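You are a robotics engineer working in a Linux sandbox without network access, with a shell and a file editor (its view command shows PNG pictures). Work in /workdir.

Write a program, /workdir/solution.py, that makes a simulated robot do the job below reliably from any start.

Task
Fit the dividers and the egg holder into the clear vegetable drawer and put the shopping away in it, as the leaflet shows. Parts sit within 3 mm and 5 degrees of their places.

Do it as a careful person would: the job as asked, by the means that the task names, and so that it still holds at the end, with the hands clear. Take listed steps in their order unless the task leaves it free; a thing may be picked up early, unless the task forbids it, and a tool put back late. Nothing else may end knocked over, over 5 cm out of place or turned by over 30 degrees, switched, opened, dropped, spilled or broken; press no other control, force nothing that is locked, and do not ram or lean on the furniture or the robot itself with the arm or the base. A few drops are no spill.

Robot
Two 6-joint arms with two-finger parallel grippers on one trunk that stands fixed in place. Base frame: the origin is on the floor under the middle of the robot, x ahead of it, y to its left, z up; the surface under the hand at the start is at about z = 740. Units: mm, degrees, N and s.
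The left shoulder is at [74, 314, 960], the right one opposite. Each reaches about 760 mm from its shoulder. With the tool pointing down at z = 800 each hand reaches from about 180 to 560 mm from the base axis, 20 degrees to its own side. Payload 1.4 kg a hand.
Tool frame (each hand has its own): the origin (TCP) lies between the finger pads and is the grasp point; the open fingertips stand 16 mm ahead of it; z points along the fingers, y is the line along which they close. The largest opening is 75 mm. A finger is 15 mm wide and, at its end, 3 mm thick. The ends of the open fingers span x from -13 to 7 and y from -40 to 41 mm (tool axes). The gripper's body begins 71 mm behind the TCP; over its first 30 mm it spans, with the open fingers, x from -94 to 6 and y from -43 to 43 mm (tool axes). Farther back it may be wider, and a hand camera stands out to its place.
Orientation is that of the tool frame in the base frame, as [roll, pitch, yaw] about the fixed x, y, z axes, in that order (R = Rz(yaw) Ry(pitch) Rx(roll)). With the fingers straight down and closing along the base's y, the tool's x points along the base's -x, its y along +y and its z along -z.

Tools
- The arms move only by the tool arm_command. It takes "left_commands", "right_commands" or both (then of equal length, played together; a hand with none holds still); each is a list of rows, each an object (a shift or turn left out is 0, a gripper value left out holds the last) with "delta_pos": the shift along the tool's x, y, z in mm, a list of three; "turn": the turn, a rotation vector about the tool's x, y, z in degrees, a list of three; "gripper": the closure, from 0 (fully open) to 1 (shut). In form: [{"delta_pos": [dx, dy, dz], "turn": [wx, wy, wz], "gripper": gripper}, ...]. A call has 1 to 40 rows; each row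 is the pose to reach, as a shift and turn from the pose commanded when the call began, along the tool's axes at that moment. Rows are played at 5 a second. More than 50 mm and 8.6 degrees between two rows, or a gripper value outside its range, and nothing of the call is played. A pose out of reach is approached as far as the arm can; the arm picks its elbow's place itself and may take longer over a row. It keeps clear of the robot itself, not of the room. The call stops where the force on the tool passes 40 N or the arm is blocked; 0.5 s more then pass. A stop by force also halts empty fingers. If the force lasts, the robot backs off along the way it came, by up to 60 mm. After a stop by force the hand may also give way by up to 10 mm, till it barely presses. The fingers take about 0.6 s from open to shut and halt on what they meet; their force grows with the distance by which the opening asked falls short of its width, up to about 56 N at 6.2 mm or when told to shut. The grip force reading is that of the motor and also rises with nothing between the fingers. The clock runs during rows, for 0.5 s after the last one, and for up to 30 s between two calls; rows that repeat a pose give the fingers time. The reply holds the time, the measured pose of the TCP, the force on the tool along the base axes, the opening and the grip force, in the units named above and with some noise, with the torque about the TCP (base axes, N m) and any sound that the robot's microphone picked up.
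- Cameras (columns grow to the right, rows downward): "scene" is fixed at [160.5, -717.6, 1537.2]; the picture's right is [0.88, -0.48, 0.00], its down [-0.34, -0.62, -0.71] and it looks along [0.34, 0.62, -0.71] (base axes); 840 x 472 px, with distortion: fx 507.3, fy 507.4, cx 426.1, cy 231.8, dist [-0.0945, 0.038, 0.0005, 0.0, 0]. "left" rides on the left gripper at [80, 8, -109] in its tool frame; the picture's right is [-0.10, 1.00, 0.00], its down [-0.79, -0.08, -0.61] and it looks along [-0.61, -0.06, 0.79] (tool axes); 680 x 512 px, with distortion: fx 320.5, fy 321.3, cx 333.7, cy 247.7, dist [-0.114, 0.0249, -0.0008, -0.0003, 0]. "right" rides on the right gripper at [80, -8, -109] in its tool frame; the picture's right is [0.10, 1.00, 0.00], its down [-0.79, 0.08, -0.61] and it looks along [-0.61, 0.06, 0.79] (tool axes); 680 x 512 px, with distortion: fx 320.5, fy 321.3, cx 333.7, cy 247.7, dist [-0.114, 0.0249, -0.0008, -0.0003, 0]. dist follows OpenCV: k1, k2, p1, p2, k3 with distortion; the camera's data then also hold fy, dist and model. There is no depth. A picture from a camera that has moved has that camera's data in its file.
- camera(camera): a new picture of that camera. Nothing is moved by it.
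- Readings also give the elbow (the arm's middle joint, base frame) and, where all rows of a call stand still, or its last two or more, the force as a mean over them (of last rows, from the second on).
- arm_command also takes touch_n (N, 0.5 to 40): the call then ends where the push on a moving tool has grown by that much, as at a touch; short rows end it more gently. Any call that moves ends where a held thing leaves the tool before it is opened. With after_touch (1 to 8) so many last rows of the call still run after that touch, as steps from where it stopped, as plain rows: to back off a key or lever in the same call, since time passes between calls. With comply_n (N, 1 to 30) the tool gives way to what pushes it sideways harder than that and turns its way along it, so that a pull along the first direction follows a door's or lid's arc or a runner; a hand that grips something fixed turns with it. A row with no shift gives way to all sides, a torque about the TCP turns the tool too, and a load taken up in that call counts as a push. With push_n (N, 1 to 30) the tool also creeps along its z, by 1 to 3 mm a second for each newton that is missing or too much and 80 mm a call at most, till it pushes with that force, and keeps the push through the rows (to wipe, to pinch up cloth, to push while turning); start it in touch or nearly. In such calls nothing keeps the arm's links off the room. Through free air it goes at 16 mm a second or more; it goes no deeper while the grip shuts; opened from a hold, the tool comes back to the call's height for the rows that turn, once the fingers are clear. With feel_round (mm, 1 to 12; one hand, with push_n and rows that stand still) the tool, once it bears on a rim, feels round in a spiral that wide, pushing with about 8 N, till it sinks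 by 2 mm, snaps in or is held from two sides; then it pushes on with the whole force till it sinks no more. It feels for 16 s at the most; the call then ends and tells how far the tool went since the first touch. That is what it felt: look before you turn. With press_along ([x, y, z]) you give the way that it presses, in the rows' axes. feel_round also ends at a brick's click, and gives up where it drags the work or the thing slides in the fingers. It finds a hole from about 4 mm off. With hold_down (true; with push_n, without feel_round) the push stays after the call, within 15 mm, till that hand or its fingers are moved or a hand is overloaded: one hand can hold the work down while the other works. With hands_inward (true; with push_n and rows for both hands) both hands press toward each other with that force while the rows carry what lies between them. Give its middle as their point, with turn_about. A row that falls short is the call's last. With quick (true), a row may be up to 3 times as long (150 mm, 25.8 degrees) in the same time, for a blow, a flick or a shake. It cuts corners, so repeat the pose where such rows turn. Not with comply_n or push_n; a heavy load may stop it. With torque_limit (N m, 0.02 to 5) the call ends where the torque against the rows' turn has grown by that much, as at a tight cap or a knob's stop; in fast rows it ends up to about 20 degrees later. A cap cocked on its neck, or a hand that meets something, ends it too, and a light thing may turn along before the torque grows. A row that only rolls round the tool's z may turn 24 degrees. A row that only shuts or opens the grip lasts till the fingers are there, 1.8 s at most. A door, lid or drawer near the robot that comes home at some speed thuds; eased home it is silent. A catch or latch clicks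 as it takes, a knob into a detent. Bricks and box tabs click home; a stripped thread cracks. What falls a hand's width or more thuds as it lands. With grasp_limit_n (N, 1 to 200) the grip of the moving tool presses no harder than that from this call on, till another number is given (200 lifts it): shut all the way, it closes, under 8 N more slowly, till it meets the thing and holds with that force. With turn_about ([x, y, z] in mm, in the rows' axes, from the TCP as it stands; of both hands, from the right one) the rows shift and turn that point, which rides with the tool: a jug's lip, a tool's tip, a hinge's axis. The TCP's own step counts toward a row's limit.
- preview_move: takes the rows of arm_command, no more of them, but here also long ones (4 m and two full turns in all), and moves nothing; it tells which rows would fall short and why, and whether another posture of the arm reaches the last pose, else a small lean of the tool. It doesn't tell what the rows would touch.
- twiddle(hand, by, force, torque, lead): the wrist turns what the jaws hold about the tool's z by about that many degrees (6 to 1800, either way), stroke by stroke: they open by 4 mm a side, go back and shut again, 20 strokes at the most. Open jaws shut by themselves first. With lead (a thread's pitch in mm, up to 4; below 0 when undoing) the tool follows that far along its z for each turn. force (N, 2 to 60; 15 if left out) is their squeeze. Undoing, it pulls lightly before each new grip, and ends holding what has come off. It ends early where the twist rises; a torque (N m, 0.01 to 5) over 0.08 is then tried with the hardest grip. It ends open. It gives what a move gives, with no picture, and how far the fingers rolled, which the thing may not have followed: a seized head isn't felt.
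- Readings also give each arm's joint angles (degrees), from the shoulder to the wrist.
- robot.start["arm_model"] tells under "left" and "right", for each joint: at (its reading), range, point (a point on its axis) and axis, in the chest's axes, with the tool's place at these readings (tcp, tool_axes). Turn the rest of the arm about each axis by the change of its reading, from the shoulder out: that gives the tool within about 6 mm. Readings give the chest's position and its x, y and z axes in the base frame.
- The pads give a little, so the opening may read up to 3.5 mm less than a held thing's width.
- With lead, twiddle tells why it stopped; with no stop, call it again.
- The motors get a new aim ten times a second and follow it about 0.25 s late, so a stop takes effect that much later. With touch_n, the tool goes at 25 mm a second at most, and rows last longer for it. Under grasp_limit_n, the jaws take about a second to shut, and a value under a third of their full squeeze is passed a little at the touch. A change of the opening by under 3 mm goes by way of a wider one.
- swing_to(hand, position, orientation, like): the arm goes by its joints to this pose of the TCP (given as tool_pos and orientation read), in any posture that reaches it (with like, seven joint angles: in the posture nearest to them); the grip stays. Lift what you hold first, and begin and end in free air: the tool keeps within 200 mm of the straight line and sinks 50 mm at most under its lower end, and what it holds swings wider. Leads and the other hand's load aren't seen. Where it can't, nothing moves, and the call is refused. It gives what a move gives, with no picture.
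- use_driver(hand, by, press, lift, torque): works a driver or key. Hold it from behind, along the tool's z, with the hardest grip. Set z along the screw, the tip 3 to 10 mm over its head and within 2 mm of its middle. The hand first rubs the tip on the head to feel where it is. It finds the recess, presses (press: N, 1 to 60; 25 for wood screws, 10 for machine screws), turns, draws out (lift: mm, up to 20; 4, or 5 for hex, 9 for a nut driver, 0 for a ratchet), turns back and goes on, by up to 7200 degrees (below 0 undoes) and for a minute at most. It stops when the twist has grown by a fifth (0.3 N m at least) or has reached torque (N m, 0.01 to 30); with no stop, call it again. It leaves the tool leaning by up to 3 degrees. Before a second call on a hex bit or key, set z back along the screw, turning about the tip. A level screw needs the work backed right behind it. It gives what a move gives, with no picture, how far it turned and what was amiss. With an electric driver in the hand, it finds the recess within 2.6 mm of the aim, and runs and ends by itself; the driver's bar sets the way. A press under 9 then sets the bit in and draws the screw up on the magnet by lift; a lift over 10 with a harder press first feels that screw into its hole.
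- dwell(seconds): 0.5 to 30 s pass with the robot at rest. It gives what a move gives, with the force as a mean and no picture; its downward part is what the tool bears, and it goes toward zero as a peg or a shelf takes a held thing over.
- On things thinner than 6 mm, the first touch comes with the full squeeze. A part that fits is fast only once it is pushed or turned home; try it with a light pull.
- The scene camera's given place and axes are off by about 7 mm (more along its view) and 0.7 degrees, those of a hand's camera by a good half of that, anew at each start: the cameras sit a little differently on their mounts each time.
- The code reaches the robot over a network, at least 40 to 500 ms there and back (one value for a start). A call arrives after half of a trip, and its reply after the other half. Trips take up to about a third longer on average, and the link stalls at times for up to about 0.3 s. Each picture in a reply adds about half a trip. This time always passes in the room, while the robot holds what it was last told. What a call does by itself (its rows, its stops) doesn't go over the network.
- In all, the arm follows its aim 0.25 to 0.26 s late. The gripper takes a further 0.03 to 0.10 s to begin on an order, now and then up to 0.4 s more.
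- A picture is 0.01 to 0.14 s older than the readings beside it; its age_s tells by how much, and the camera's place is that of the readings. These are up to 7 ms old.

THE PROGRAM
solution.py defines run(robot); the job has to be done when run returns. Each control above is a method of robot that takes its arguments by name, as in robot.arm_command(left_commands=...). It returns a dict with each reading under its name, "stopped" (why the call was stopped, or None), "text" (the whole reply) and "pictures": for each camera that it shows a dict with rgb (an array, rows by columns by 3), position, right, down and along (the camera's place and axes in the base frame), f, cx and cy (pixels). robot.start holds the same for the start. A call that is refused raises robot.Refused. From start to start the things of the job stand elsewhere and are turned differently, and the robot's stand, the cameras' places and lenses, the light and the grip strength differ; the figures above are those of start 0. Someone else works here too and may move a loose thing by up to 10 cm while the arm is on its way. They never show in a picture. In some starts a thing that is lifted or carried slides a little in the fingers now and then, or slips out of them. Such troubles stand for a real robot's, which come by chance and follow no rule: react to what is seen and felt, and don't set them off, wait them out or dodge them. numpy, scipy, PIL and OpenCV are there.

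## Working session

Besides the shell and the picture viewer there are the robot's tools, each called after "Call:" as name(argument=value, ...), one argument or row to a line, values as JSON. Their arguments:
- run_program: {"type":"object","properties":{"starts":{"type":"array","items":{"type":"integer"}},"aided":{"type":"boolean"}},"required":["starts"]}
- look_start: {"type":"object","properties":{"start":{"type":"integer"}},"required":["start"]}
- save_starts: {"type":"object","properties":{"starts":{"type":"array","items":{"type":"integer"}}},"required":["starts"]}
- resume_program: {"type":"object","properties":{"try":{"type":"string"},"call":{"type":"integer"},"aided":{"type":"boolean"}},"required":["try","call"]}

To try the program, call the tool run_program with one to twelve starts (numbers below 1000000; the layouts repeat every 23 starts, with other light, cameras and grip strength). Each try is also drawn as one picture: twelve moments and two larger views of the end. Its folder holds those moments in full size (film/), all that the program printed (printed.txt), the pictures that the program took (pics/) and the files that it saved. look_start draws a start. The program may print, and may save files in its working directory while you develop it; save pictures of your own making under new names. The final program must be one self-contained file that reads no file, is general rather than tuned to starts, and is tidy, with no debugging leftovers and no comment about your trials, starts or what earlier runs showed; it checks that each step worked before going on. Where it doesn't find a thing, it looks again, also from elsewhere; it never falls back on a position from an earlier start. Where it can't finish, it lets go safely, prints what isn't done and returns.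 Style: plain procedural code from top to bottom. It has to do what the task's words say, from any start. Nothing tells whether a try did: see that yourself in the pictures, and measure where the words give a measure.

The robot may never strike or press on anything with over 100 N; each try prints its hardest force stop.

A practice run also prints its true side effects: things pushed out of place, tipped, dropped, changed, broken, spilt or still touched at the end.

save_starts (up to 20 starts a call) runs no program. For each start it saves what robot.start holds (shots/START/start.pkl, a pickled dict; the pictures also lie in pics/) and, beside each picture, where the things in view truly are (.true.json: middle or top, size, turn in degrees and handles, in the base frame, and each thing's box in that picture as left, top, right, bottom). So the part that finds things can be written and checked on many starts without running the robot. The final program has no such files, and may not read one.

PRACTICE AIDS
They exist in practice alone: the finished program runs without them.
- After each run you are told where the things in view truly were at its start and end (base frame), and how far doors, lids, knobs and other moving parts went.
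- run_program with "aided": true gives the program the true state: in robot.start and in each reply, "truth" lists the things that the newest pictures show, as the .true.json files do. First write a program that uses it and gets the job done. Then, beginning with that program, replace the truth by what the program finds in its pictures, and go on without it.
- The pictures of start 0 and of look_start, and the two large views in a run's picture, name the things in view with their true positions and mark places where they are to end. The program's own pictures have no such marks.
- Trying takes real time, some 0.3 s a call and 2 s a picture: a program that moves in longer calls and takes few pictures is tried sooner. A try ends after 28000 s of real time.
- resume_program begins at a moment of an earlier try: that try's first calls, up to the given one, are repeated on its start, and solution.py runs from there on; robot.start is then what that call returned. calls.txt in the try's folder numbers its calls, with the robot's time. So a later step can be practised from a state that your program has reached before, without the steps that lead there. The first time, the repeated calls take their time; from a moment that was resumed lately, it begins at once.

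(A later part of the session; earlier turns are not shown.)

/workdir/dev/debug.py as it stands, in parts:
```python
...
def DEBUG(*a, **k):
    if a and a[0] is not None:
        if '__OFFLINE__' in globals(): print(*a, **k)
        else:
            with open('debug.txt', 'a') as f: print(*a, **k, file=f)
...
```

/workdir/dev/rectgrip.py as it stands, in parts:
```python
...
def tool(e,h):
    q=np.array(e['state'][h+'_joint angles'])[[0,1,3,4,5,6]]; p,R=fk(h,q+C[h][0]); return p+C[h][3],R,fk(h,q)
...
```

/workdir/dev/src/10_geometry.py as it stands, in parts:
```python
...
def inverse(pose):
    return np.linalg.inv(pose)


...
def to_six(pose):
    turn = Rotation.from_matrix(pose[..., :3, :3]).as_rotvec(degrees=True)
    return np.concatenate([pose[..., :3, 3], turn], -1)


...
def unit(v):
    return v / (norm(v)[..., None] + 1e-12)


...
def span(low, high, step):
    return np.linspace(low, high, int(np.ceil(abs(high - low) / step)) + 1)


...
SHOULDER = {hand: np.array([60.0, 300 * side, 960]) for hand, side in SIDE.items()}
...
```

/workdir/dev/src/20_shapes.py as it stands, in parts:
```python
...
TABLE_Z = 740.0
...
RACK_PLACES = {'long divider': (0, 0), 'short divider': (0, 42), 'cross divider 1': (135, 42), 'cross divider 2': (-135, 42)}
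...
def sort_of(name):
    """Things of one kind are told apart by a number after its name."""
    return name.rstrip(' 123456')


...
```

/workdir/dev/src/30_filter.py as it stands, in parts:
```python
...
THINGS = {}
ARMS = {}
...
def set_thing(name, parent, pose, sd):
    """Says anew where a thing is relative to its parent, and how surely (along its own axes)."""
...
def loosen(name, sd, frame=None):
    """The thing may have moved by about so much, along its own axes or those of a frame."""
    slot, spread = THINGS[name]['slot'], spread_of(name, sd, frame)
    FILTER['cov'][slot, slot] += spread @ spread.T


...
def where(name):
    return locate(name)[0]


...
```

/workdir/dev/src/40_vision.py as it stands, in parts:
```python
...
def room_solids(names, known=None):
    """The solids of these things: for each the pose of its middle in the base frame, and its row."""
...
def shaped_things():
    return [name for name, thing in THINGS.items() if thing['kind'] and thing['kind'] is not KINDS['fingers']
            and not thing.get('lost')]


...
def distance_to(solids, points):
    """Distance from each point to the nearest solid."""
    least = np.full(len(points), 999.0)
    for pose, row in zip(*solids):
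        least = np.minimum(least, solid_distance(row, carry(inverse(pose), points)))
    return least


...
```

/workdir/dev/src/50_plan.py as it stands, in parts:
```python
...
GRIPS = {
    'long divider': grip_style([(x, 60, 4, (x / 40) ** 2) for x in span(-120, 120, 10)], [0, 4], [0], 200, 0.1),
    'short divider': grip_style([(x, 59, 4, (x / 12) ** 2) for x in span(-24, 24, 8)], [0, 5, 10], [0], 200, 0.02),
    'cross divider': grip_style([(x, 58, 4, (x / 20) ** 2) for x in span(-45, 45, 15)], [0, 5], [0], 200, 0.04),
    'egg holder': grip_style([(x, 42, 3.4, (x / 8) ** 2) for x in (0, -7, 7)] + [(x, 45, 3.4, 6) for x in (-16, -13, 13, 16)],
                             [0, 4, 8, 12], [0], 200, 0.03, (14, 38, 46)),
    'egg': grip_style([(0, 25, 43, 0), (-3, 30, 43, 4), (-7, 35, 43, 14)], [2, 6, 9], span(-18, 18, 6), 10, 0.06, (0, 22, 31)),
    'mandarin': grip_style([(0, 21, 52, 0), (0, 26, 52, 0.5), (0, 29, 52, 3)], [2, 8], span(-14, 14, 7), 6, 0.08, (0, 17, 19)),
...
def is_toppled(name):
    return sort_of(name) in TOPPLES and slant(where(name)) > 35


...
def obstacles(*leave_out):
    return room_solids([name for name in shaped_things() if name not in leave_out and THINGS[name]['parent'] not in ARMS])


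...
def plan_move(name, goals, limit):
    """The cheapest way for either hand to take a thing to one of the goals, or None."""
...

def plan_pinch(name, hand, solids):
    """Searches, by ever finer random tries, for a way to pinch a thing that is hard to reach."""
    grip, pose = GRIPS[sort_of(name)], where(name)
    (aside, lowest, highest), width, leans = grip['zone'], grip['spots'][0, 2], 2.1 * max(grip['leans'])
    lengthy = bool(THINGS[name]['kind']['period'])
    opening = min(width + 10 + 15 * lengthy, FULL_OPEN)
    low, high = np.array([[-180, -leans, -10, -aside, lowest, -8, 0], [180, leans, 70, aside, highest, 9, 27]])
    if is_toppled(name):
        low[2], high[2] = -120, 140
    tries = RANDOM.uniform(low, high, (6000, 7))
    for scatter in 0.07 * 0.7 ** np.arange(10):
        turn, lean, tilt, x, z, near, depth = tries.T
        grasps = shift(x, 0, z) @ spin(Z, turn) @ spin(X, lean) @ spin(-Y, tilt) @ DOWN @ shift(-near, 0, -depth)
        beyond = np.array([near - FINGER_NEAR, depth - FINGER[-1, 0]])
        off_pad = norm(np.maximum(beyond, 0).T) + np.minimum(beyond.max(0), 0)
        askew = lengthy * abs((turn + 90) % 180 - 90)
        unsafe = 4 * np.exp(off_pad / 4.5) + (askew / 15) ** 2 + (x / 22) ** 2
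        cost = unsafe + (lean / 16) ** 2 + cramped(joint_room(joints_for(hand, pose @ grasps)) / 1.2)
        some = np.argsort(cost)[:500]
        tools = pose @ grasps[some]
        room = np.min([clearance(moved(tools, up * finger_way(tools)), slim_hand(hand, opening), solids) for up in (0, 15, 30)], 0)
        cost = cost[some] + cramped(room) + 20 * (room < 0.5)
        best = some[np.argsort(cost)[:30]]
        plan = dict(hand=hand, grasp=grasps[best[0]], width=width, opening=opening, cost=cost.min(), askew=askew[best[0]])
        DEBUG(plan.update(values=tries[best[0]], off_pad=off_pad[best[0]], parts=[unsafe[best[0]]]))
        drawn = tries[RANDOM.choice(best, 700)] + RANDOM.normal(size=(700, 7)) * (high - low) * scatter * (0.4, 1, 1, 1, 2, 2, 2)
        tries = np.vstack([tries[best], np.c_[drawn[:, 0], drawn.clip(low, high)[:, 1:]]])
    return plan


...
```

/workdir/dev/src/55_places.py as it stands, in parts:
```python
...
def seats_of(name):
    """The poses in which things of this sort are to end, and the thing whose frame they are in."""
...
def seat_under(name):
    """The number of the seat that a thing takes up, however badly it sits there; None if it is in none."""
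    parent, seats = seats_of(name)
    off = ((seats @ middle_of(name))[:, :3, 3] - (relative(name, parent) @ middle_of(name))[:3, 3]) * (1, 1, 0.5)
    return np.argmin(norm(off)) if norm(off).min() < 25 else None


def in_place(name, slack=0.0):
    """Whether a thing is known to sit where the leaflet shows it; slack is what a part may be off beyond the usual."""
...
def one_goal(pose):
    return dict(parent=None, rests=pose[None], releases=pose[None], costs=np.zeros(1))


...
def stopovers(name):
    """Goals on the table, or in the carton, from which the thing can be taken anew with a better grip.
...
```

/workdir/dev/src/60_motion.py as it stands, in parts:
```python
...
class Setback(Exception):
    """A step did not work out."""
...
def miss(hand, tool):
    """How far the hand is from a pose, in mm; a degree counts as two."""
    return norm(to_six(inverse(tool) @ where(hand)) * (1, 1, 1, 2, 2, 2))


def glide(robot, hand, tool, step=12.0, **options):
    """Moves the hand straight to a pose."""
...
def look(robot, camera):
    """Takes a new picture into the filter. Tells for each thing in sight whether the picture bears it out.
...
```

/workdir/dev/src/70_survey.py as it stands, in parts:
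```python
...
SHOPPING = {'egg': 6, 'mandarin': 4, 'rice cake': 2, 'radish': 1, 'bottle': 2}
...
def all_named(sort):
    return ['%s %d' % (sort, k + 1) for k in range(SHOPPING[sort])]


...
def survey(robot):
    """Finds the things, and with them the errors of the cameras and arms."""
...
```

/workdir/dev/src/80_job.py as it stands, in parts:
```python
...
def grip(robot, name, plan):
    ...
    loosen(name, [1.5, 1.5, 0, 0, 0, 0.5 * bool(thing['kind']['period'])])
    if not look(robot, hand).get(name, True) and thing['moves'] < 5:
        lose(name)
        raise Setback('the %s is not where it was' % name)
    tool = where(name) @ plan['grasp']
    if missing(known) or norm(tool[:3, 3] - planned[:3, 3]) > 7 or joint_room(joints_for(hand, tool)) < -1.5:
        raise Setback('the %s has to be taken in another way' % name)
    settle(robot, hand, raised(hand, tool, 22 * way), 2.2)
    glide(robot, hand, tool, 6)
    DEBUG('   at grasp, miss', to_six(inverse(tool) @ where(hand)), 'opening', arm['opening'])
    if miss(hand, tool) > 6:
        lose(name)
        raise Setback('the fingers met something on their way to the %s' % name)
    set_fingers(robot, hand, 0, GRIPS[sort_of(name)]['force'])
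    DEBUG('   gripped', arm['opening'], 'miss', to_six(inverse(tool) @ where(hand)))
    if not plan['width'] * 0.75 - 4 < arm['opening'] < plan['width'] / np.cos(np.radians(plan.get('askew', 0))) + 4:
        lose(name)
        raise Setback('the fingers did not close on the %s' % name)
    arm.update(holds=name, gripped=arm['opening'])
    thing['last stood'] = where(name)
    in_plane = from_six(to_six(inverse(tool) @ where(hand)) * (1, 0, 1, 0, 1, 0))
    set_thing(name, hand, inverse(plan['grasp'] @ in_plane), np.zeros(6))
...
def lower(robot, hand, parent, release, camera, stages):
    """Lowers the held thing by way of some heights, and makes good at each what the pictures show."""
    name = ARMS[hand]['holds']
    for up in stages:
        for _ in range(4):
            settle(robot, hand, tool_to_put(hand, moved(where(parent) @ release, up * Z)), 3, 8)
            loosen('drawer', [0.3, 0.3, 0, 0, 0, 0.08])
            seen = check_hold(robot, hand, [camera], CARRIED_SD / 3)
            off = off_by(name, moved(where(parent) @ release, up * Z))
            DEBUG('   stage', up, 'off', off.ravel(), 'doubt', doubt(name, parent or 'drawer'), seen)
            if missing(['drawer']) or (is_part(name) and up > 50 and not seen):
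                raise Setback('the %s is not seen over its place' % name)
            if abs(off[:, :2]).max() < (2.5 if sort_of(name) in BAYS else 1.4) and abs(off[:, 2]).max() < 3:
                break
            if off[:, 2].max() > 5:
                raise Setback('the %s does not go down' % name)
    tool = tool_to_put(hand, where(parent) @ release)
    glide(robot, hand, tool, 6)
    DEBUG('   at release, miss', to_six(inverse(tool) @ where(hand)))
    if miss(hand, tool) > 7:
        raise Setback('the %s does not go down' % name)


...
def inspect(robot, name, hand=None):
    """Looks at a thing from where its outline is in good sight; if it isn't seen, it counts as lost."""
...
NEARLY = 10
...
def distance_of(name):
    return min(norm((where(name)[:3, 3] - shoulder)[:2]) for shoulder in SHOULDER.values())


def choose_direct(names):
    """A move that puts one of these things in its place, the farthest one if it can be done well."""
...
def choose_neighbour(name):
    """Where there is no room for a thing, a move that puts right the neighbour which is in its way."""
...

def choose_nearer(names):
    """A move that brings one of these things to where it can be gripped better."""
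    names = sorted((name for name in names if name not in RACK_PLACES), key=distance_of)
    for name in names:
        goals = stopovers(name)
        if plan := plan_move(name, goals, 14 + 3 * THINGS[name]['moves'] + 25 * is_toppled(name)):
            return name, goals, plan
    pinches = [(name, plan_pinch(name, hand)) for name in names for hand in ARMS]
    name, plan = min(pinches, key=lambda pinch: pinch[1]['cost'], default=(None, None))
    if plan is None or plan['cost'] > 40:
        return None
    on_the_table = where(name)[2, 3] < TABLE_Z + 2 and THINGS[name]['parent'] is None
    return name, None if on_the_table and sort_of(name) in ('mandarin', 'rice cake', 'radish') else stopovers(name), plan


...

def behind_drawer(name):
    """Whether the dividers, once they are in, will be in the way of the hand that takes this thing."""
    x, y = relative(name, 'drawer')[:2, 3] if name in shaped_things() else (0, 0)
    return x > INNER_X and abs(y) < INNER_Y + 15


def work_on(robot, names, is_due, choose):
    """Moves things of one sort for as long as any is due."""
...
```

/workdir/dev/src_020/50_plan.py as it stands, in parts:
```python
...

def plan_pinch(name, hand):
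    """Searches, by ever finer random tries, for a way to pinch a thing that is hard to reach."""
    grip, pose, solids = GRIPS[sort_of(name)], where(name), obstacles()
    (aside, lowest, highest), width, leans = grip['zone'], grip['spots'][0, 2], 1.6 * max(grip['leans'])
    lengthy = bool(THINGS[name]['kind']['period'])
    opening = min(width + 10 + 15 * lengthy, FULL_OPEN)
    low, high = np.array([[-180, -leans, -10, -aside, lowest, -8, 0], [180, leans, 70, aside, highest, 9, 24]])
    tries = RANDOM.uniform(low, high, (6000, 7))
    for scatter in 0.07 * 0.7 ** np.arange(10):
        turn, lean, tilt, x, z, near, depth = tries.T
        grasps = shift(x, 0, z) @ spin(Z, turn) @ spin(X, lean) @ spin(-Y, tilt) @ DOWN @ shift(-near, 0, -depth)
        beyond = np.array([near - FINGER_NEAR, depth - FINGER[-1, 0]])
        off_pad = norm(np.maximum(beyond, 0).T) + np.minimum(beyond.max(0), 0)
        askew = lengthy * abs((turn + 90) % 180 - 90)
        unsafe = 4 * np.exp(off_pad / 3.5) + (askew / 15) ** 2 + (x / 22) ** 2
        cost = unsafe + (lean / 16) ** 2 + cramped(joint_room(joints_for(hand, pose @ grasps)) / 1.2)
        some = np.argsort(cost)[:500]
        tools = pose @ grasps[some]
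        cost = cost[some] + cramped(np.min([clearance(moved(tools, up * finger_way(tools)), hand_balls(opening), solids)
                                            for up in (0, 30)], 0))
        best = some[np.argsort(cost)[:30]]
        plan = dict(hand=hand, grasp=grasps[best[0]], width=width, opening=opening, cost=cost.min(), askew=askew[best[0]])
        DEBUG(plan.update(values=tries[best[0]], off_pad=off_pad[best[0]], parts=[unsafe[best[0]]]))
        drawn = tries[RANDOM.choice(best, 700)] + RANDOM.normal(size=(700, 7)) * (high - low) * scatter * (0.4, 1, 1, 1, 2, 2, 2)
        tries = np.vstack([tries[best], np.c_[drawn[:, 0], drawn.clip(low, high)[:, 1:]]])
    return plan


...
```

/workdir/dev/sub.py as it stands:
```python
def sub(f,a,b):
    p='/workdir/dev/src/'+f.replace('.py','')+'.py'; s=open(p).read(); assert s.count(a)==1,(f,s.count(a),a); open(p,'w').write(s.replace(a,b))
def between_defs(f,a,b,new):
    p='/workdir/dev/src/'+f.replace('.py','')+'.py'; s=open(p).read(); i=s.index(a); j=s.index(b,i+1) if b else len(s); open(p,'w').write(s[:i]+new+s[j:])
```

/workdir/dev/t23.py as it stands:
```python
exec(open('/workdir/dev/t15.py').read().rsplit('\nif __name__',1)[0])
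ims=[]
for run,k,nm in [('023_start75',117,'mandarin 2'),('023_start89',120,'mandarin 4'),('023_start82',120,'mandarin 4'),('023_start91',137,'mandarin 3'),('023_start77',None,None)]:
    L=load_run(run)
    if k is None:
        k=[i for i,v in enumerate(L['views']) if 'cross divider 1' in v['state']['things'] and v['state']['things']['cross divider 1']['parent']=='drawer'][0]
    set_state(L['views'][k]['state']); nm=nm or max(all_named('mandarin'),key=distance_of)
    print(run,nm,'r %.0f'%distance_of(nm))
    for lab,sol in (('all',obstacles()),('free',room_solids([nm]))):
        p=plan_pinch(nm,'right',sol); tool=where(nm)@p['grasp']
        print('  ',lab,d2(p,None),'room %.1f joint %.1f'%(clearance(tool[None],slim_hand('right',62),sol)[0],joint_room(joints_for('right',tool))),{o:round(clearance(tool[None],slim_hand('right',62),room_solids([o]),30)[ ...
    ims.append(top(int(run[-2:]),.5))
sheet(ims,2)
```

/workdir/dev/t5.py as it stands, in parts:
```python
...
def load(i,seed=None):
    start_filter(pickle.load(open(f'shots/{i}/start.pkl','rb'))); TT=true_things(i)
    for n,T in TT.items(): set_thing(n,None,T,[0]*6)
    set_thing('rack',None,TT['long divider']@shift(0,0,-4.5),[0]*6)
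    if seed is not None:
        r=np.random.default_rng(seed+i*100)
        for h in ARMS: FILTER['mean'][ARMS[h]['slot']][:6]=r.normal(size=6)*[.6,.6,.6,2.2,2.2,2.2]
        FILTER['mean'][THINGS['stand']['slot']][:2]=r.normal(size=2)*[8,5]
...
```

View /workdir/view/a.png

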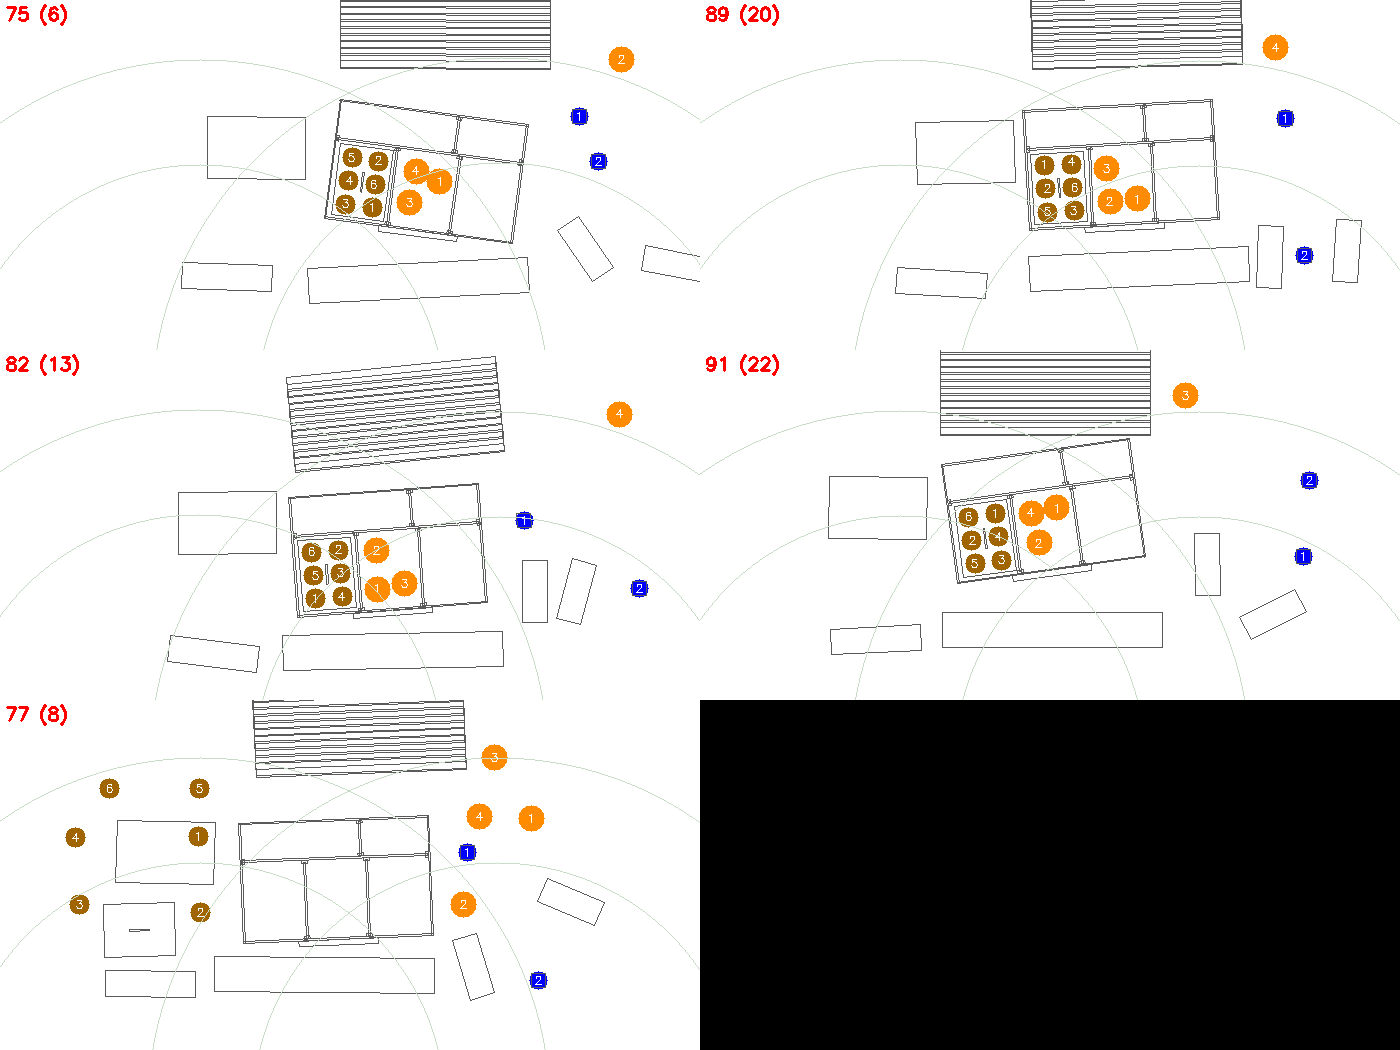

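```bash
cd /workdir && python3 - <<'EOF'
import pickle,glob
for s in (75,89,82,70):
    L=pickle.load(open('runs/023_start%d/log.pkl'%s,'rb'))
    seen={}
    for v in L['views'][:16]:
        for x in v['truth'] or []:
            if x['name'] in('mandarin','brown egg'): seen[tuple(x['centre'])]=x
    if s==75: print(list(seen.values())[0])
    print(s,[(x['name'][0],x.get('size'),x['foot_top_z']) for x in seen.values()])
EOF
grep -h "gripped [45]" -B4 runs/023*/debug.txt | grep -A4 ">> mandarin" | grep gripped | awk '{printf "%s ",$2}'; sed -n 1,60p dev/x_pinch.py; grep -n "camera" runs/023_start75/calls.txt | sed -n 116,120p | cut -c1-150
```

```text
{'name': 'brown egg', 'centre': [693.0, 111.0, 768.0], 'size': [43.0, 43.0, 55.0], 'yaw': -49.0, 'tilt': 0, 'foot_top_z': [740.0, 795.0]}
75 [('b', [43.0, 43.0, 55.0], [740.0, 795.0]), ('b', [43.0, 43.0, 55.0], [751.0, 806.0]), ('b', [43.0, 43.0, 55.0], [751.0, 806.0]), ('b', [43.0, 43.0, 55.0], [740.0, 795.0]), ('b', [43.0, 43.0, 55.0], [740.0, 795.0]), ('b', [43.0, 43.0, 55.0], [740.0, 795.0]), ('m', [53.0, 52.0, 40.0], [740.0, 780.0]), ('m', [53.0, 52.0, 40.0], [740.0, 780.0]), ('m', [53.0, 52.0, 40.0], [740.0, 780.0]), ('m', [53.0, 52.0, 40.0], [740.0, 780.0])]
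89 [('b', [43.0, 43.0, 55.0], [740.0, 795.0]), ('b', [43.0, 43.0, 55.0], [740.0, 795.0]), ('b', [43.0, 43.0, 55.0], [740.0, 795.0]), ('b', [43.0, 43.0, 55.0], [751.0, 806.0]), ('b', [43.0, 43.0, 55.0], [740.0, 795.0]), ('b', [43.0, 43.0, 55.0], [740.0, 795.0]), ('m', [53.0, 52.0, 40.0], [740.0, 780.0]), ('m', [53.0, 52.0, 40.0], [740.0, 780.0]), ('m', [53.0, 52.0, 40.0], [740.0, 780.0]), ('m', [53.0, 52.0, 40.0], [740.0, 780.0])]
82 [('b', [43.0, 43.0, 55.0], [751.0, 806.0]), ('b', [43.0, 43.0, 55.0], [740.0, 795.0]), ('b', [43.0, 43.0, 55.0], [740.0, 795.0]), ('b', [43.0, 43.0, 55.0], [751.0, 806.0]), ('b', [43.0, 43.0, 55.0], [740.0, 795.0]), ('b', [43.0, 43.0, 55.0], [740.0, 795.0]), ('m', [53.0, 52.0, 40.0], [740.0, 780.0]), ('m', [53.0, 52.0, 40.0], [740.0, 780.0]), ('m', [53.0, 52.0, 40.0], [740.0, 780.0]), ('m', [53.0, 52.0, 40.0], [740.0, 780.0])]
70 [('b', [43.0, 43.0, 55.0], [751.0, 806.0]), ('b', [43.0, 43.0, 55.0], [740.0, 795.0]), ('b', [43.0, 43.0, 55.0], [740.0, 795.0]), ('b', [43.0, 43.0, 55.0], [740.0, 795.0]), ('b', [43.0, 43.0, 55.0], [740.0, 795.0]), ('b', [43.0, 43.0, 55.0], [740.0, 795.0]), ('m', [53.0, 52.0, 40.0], [740.0, 780.0]), ('m', [53.0, 52.0, 40.0], [740.0, 780.0]), ('m', [53.0, 52.0, 40.0], [740.0, 780.0]), ('m', [53.0, 52.0, 40.0], [740.0, 780.0])]
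49.9 51.2 50.7 49.4 49.0 49.4 47.8 50.4 48.8 51.0 49.4 50.8 48.3 50.0 49.7 48.6 50.0 50.5 50.0 49.0 49.8 50.0 48.7 49.3 49.0 49.3 48.1 48.4 50.2 49.9 49.9 48.1 49.9 48.7 49.0 49.0 48.7 48.1 48.1 49.0 def trial(robot,name,force,lean,z,short):
    hand='right'; GRIPS['mandarin']['force']=force
    p=where(name); set_thing(name,None,on_table(*p[:2,3]),[2,2,.5,0,0,0]); p=where(name)
    az=np.degrees(np.arctan2(*(p[:3,3]-SHOULDER[hand])[1::-1]))
    g=spin(Z,az)@shift(-short,0,z)@spin(X,lean)@spin(-Y,58.)@DOWN@shift(-6.5,0,-16)
    plan=dict(hand=hand,grasp=g,width=40,askew=60,opening=63)
    planned=p@g; way=finger_way(planned)
    settle(robot,hand,raised(hand,planned,45*way),4)
    set_fingers(robot,hand,63)
    loosen(name,[8,8,0,0,0,0]); seen=look(robot,hand); look(robot,hand)
    if name not in seen: raise lose(name,'%s lost')
    p=on_table(*where(name)[:2,3]); tool=p@g
    settle(robot,hand,raised(hand,tool,15*way),2.2); glide(robot,hand,tool,6)
    n=len(_LOG['plays'])
    set_fingers(robot,hand,0,force)
    c=carry(inverse(spin(Z,az))@shift(*-p[:3,3])@where(hand),np.array([[6.5,0,16]]))[0]
    ws=[round(q['reply']['right_grip_width'],1) for q in _LOG['plays'][n:]]
    start=where(hand); r=norm((p[:3,3]-SHOULDER[hand])[:2]); d=-30*spin(Z,az)[:3,0]
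    res='held'
    try:
        glide(robot,hand,moved(start,d+3*Z),6); ws.append(ARMS[hand]['opening'])
        if ARMS[hand]['opening']<30: res='EMPTY'
        else:
            glide(robot,hand,moved(start,(670-r)*spin(Z,az)[:3,0].clip(-1,1)*0.7),6); ws.append(ARMS[hand]['opening'])
    except Setback as e: res='SLIP '+str(e)[30:45]
    print('F',force,'lean',lean,'z',z,'short',short,'true short %.1f z %.1f'%(-c[0],c[2]),res,ws)
    set_thing(name,None,on_table(*(p[:2,3]+(where(hand)[:2,3]-start[:2,3])*(res=='held'))),[3,3,.5,0,0,0])
    set_fingers(robot,hand,66); rise(robot,hand,45)
def run(robot):
    x_state('020_start52',111); name='mandarin 2'
    first=True
    for force,lean,z,short in TRIALS:
        try:
            if first: 
                p=where(name); az=np.degrees(np.arctan2(*(p[:3,3]-SHOULDER['right'])[1::-1]))
                travel(robot,'right',joints_for('right',moved(pointing(az,58.),p[:3,3]+90*Z))); first=False
            trial(robot,name,force,lean,z,short)
        except Setback as e:
            print('x',e); seek_lost(robot); first=True
TRIALS=[(f,l,z,s) for s in (6,10,14) for f in (3,8) for l,z in ((0,31),(0,26),(0,21),(20,21),(30,20))]
438:438 916.5 s camera
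442:442 923.1 s camera
446:446 957.3 s camera
448:448 959.9 s camera
459:459 981.0 s camera
```

```bash
cd /workdir && grep -n "moves" dev/src/30_filter.py && python3 - <<'EOF'
exec(open('/workdir/dev/sub.py').read())
between_defs('80_job','def choose_nearer(names):','def behind_drawer(name):','''def in_the_way(name, hand):
    """The shopping that stands on the table between a thing and the hand that reaches for it."""
    spot = where(name)[:3, 3] + 20 * Z
    lane = spot + span(30, 190, 10)[:, None] * unit((SHOULDER[hand] - spot) * (1, 1, 0))
    loose = [other for other in shaped_things() if other != name and sort_of(other) in SHOPPING and not THINGS[other]['parent']]
    return [other for other in loose if THINGS[other]['moves'] < 2 and distance_to(room_solids([other]), lane).min() < 45]


def choose_stopover(names):
    """A move that takes one of these things, in one of the usual grips, to a stopover."""
    for name in names:
        goals = stopovers(name)
        if plan := plan_move(name, goals, 14 + 3 * THINGS[name]['moves'] + 25 * is_toppled(name)):
            return name, goals, plan
    return None


def choose_nearer(names):
    """A move that brings one of these things to where it can be gripped better, or clears the way to it."""
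    names = sorted((name for name in names if name not in RACK_PLACES), key=distance_of)
    if (choice := choose_stopover(names)) or not names:
        return choice
    pinches = [(name, plan_pinch(name, hand)) for name in names for hand in ARMS]
    name, plan = min(pinches, key=lambda pinch: pinch[1]['cost'])
    if plan['cost'] > 5 and (choice := choose_stopover(in_the_way(name, plan['hand']))):
        return choice
    slides = where(name)[2, 3] < TABLE_Z + 2 and not THINGS[name]['parent'] and sort_of(name) in ('mandarin', 'rice cake', 'radish')
    return (name, None if slides else stopovers(name), plan) if plan['cost'] < 45 else None


def choose_move(names):
    """The next move toward having these things in their places, or None."""
    if names != ['egg holder'] or not in_place('egg holder', NEARLY):
        return choose_neighbour(names[0]) or choose_direct(names) or choose_nearer(names)
    # The holder is only nudged. Eggs in it that lean toward its tab will give way to the fingers.
    for egg in filter(in_place, all_named('egg')):
        set_thing(egg, 'egg holder', seats_of(egg)[1][seat_under(egg)], [0.5, 0.5, 1, 3, 3, 0])
    plan = plan_move('egg holder', one_goal(where('egg holder')), 40)
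    return plan and ('egg holder', None, plan)


''')
sub('50_plan','''def plan_pinch(name, hand, solids):''','''def plan_pinch(name, hand):''')
sub('50_plan',"    grip, pose = GRIPS[sort_of(name)], where(name)\n","    grip, pose, solids = GRIPS[sort_of(name)], where(name), obstacles()\n")
sub('50_plan',"unsafe = 4 * np.exp(off_pad / 4.5) +","unsafe = 9 * np.exp(off_pad / 4.5) +")
sub('50_plan',"span(-18, 18, 6), 10, 0.06","span(-18, 18, 6), 6, 0.06")
sub('80_job',"""    if miss(hand, tool) > 7:
        raise Setback('the %s does not go down' % name)""","""    if miss(hand, tool) > 10 or where(hand)[2, 3] - tool[2, 3] > 6:
        raise Setback('the %s does not go down' % name)""")
sub('80_job',"""    glide(robot, hand, tool, 6)
    DEBUG('   at grasp, miss',""","""    glide(robot, hand, tool, 6)
    if 'opening' in plan:
        loosen(name, [2, 2, 0, 0, 0, 0])
        look(robot, hand)
        DEBUG('   pinch is off by', to_six(inverse(where(name) @ plan['grasp']) @ where(hand)), 'before', to_six(inverse(tool) @ where(hand)))
    DEBUG('   at grasp, miss',""")
EOF
cat > dev/x_far.py <<'EOF'
def do_job(robot):
    survey(robot)
    name=max(all_named('mandarin'),key=distance_of)
    for m in all_named('mandarin'):
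        if m!=name and distance_of(m)>500: inspect(robot,m)
    work_on(robot,[name],lambda n:distance_of(n)>690,choose_nearer)
    print('RESULT r %.0f'%distance_of(name),[(m,THINGS[m]['moves']) for m in THINGS if THINGS[m].get('moves')])
def not_done(slack=0): return []
EOF
sed -n 1,40p dev/build.py; sed -i "s/p=plan_pinch(nm,'right',sol)/p=plan_pinch(nm,'right')/; s/,('free',room_solids(\[nm\])))/,)/" dev/t23.py; python3 dev/t23.py
```

```text
33:        THINGS[name] = dict(kind=KINDS.get(sort_of(name)), slot=add_state(np.zeros(6)), moves=0)
137:    """From now on the thing moves with another parent; what is known of its place is kept."""
import glob,sys,re
parts=[open(f).read().rstrip('\n')+'\n' for f in sorted(glob.glob('/workdir/dev/src/*.py'))]
src='\n\n'.join(parts)
if 'final' in sys.argv:
    src=src.replace(",\n                DEBUG=(edges, outward, at, normal, scale, offset, close[best], rate))",")")
    src=''.join(l for l in src.splitlines(True) if 'DEBUG' not in l)
else:
    src+='\n\n'+open('/workdir/dev/debug.py').read()
    for f in sys.argv[1:]: src+='\n\n'+open(f).read()
open('/workdir/solution.py','w').write(src); compile(src,'solution.py','exec'); print(len(src.splitlines()),'lines')
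023_start75 mandarin 2 r 743
   all PINCH r 10.4 [  2. -20.  60.   0.  19.   5.  14.] off -1.6 room 3.4 joint 5.3 {'bottle 1': 3}
023_start89 mandarin 4 r 741
   all PINCH r 18.1 [-38.  29.  59.   0.  19.   7.  17.] off 0.6 room 2.8 joint 3.8 {'drawer': 3, 'leaflet': 3, 'bottle 1': 3}
023_start82 mandarin 4 r 732
   all PINCH r 9.4 [ -0. -18.  57.   0.  19.   5.  14.] off -1.8 room 4.1 joint 5.0 {}
023_start91 mandarin 3 r 730
   all PINCH r 9.3 [ 23. -21.  60.   0.  19.   4.  14.] off -2.0 room 4.3 joint 5.3 {'leaflet': 4}
023_start77 mandarin 3 r 706
   all PINCH r 1.5 [ 2. -0. 55.  0. 19. -3.  7.] off -9.2 room 6.1 joint 10.3 {'leaflet': 6, 'mandarin 4': 6}
```

```bash
cd /workdir; ls; ls dev dev/src; wc -l dev/src/*.py
```

```text
dev
pics
runs
shots
solution.py
start0
view
dev:
all13.sh
ba.pkl
ba.py
ba2.py
ba_finger.py
base0.py
both.sh
build.py
cam.py
close0.pkl
debug.py
ends.py
fake.py
fit0.py
kin.py
lay_0.pkl
lay_1.pkl
lay_10.pkl
lay_13.pkl
lay_17.pkl
lay_2.pkl
lay_20.pkl
lay_3.pkl
lay_6.pkl
lay_7.pkl
lay_8.pkl
lib.py
meas0.py
mont.py
moves.py
pics.py
plot.py
poses0.pkl
poses3.pkl
poses7.pkl
prep.py
prep_006_0.pkl
prep_006_3.pkl
prep_006_7.pkl
prep_007_0.pkl
prep_011_1.pkl
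prep_011_10.pkl
prep_011_13.pkl
prep_011_17.pkl
prep_011_2.pkl
prep_011_20.pkl
prep_011_6.pkl
prep_011_8.pkl
rectgrip.py
reg.py
reg2.py
reg3.py
reg4.py
regdata.pkl
replay.py
sets.py
show.py
slips.py
src
src_020
sub.py
sum.sh
survey.py
sv_0.pkl
sv_2.pkl
sv_24.pkl
sv_3.pkl
sv_31.pkl
sv_33.pkl
sv_34.pkl
sv_35.pkl
sv_36.pkl
sv_37.pkl
sv_38.pkl
sv_39.pkl
sv_4.pkl
sv_40.pkl
sv_41.pkl
sv_42.pkl
sv_43.pkl
sv_44.pkl
sv_45.pkl
sv_5.pkl
sv_6.pkl
sv_7.pkl
sv_9.pkl
t1.py
t10.py
t11.py
t12.py
t13.py
t14.py
t15.py
t16.py
t17.py
t18.py
t19.py
t2.py
t20.py
t21.py
t22.py
t23.py
t3.py
t4.py
t5.py
t6.py
t7.py
t8.py
t9.py
top_46.pkl
top_47.pkl
top_48.pkl
top_56.pkl
top_66.pkl
trace.py
truth.py
use.py
x_base.py
x_far.py
x_fric.py
x_pinch.py
x_sweep.py

dev/src:
10_geometry.py
20_shapes.py
30_filter.py
40_vision.py
50_plan.py
55_places.py
60_motion.py
70_survey.py
80_job.py
   171 dev/src/10_geometry.py
   302 dev/src/20_shapes.py
   186 dev/src/30_filter.py
   427 dev/src/40_vision.py
   324 dev/src/50_plan.py
   134 dev/src/55_places.py
   142 dev/src/60_motion.py
   160 dev/src/70_survey.py
   441 dev/src/80_job.py
  2287 total
```

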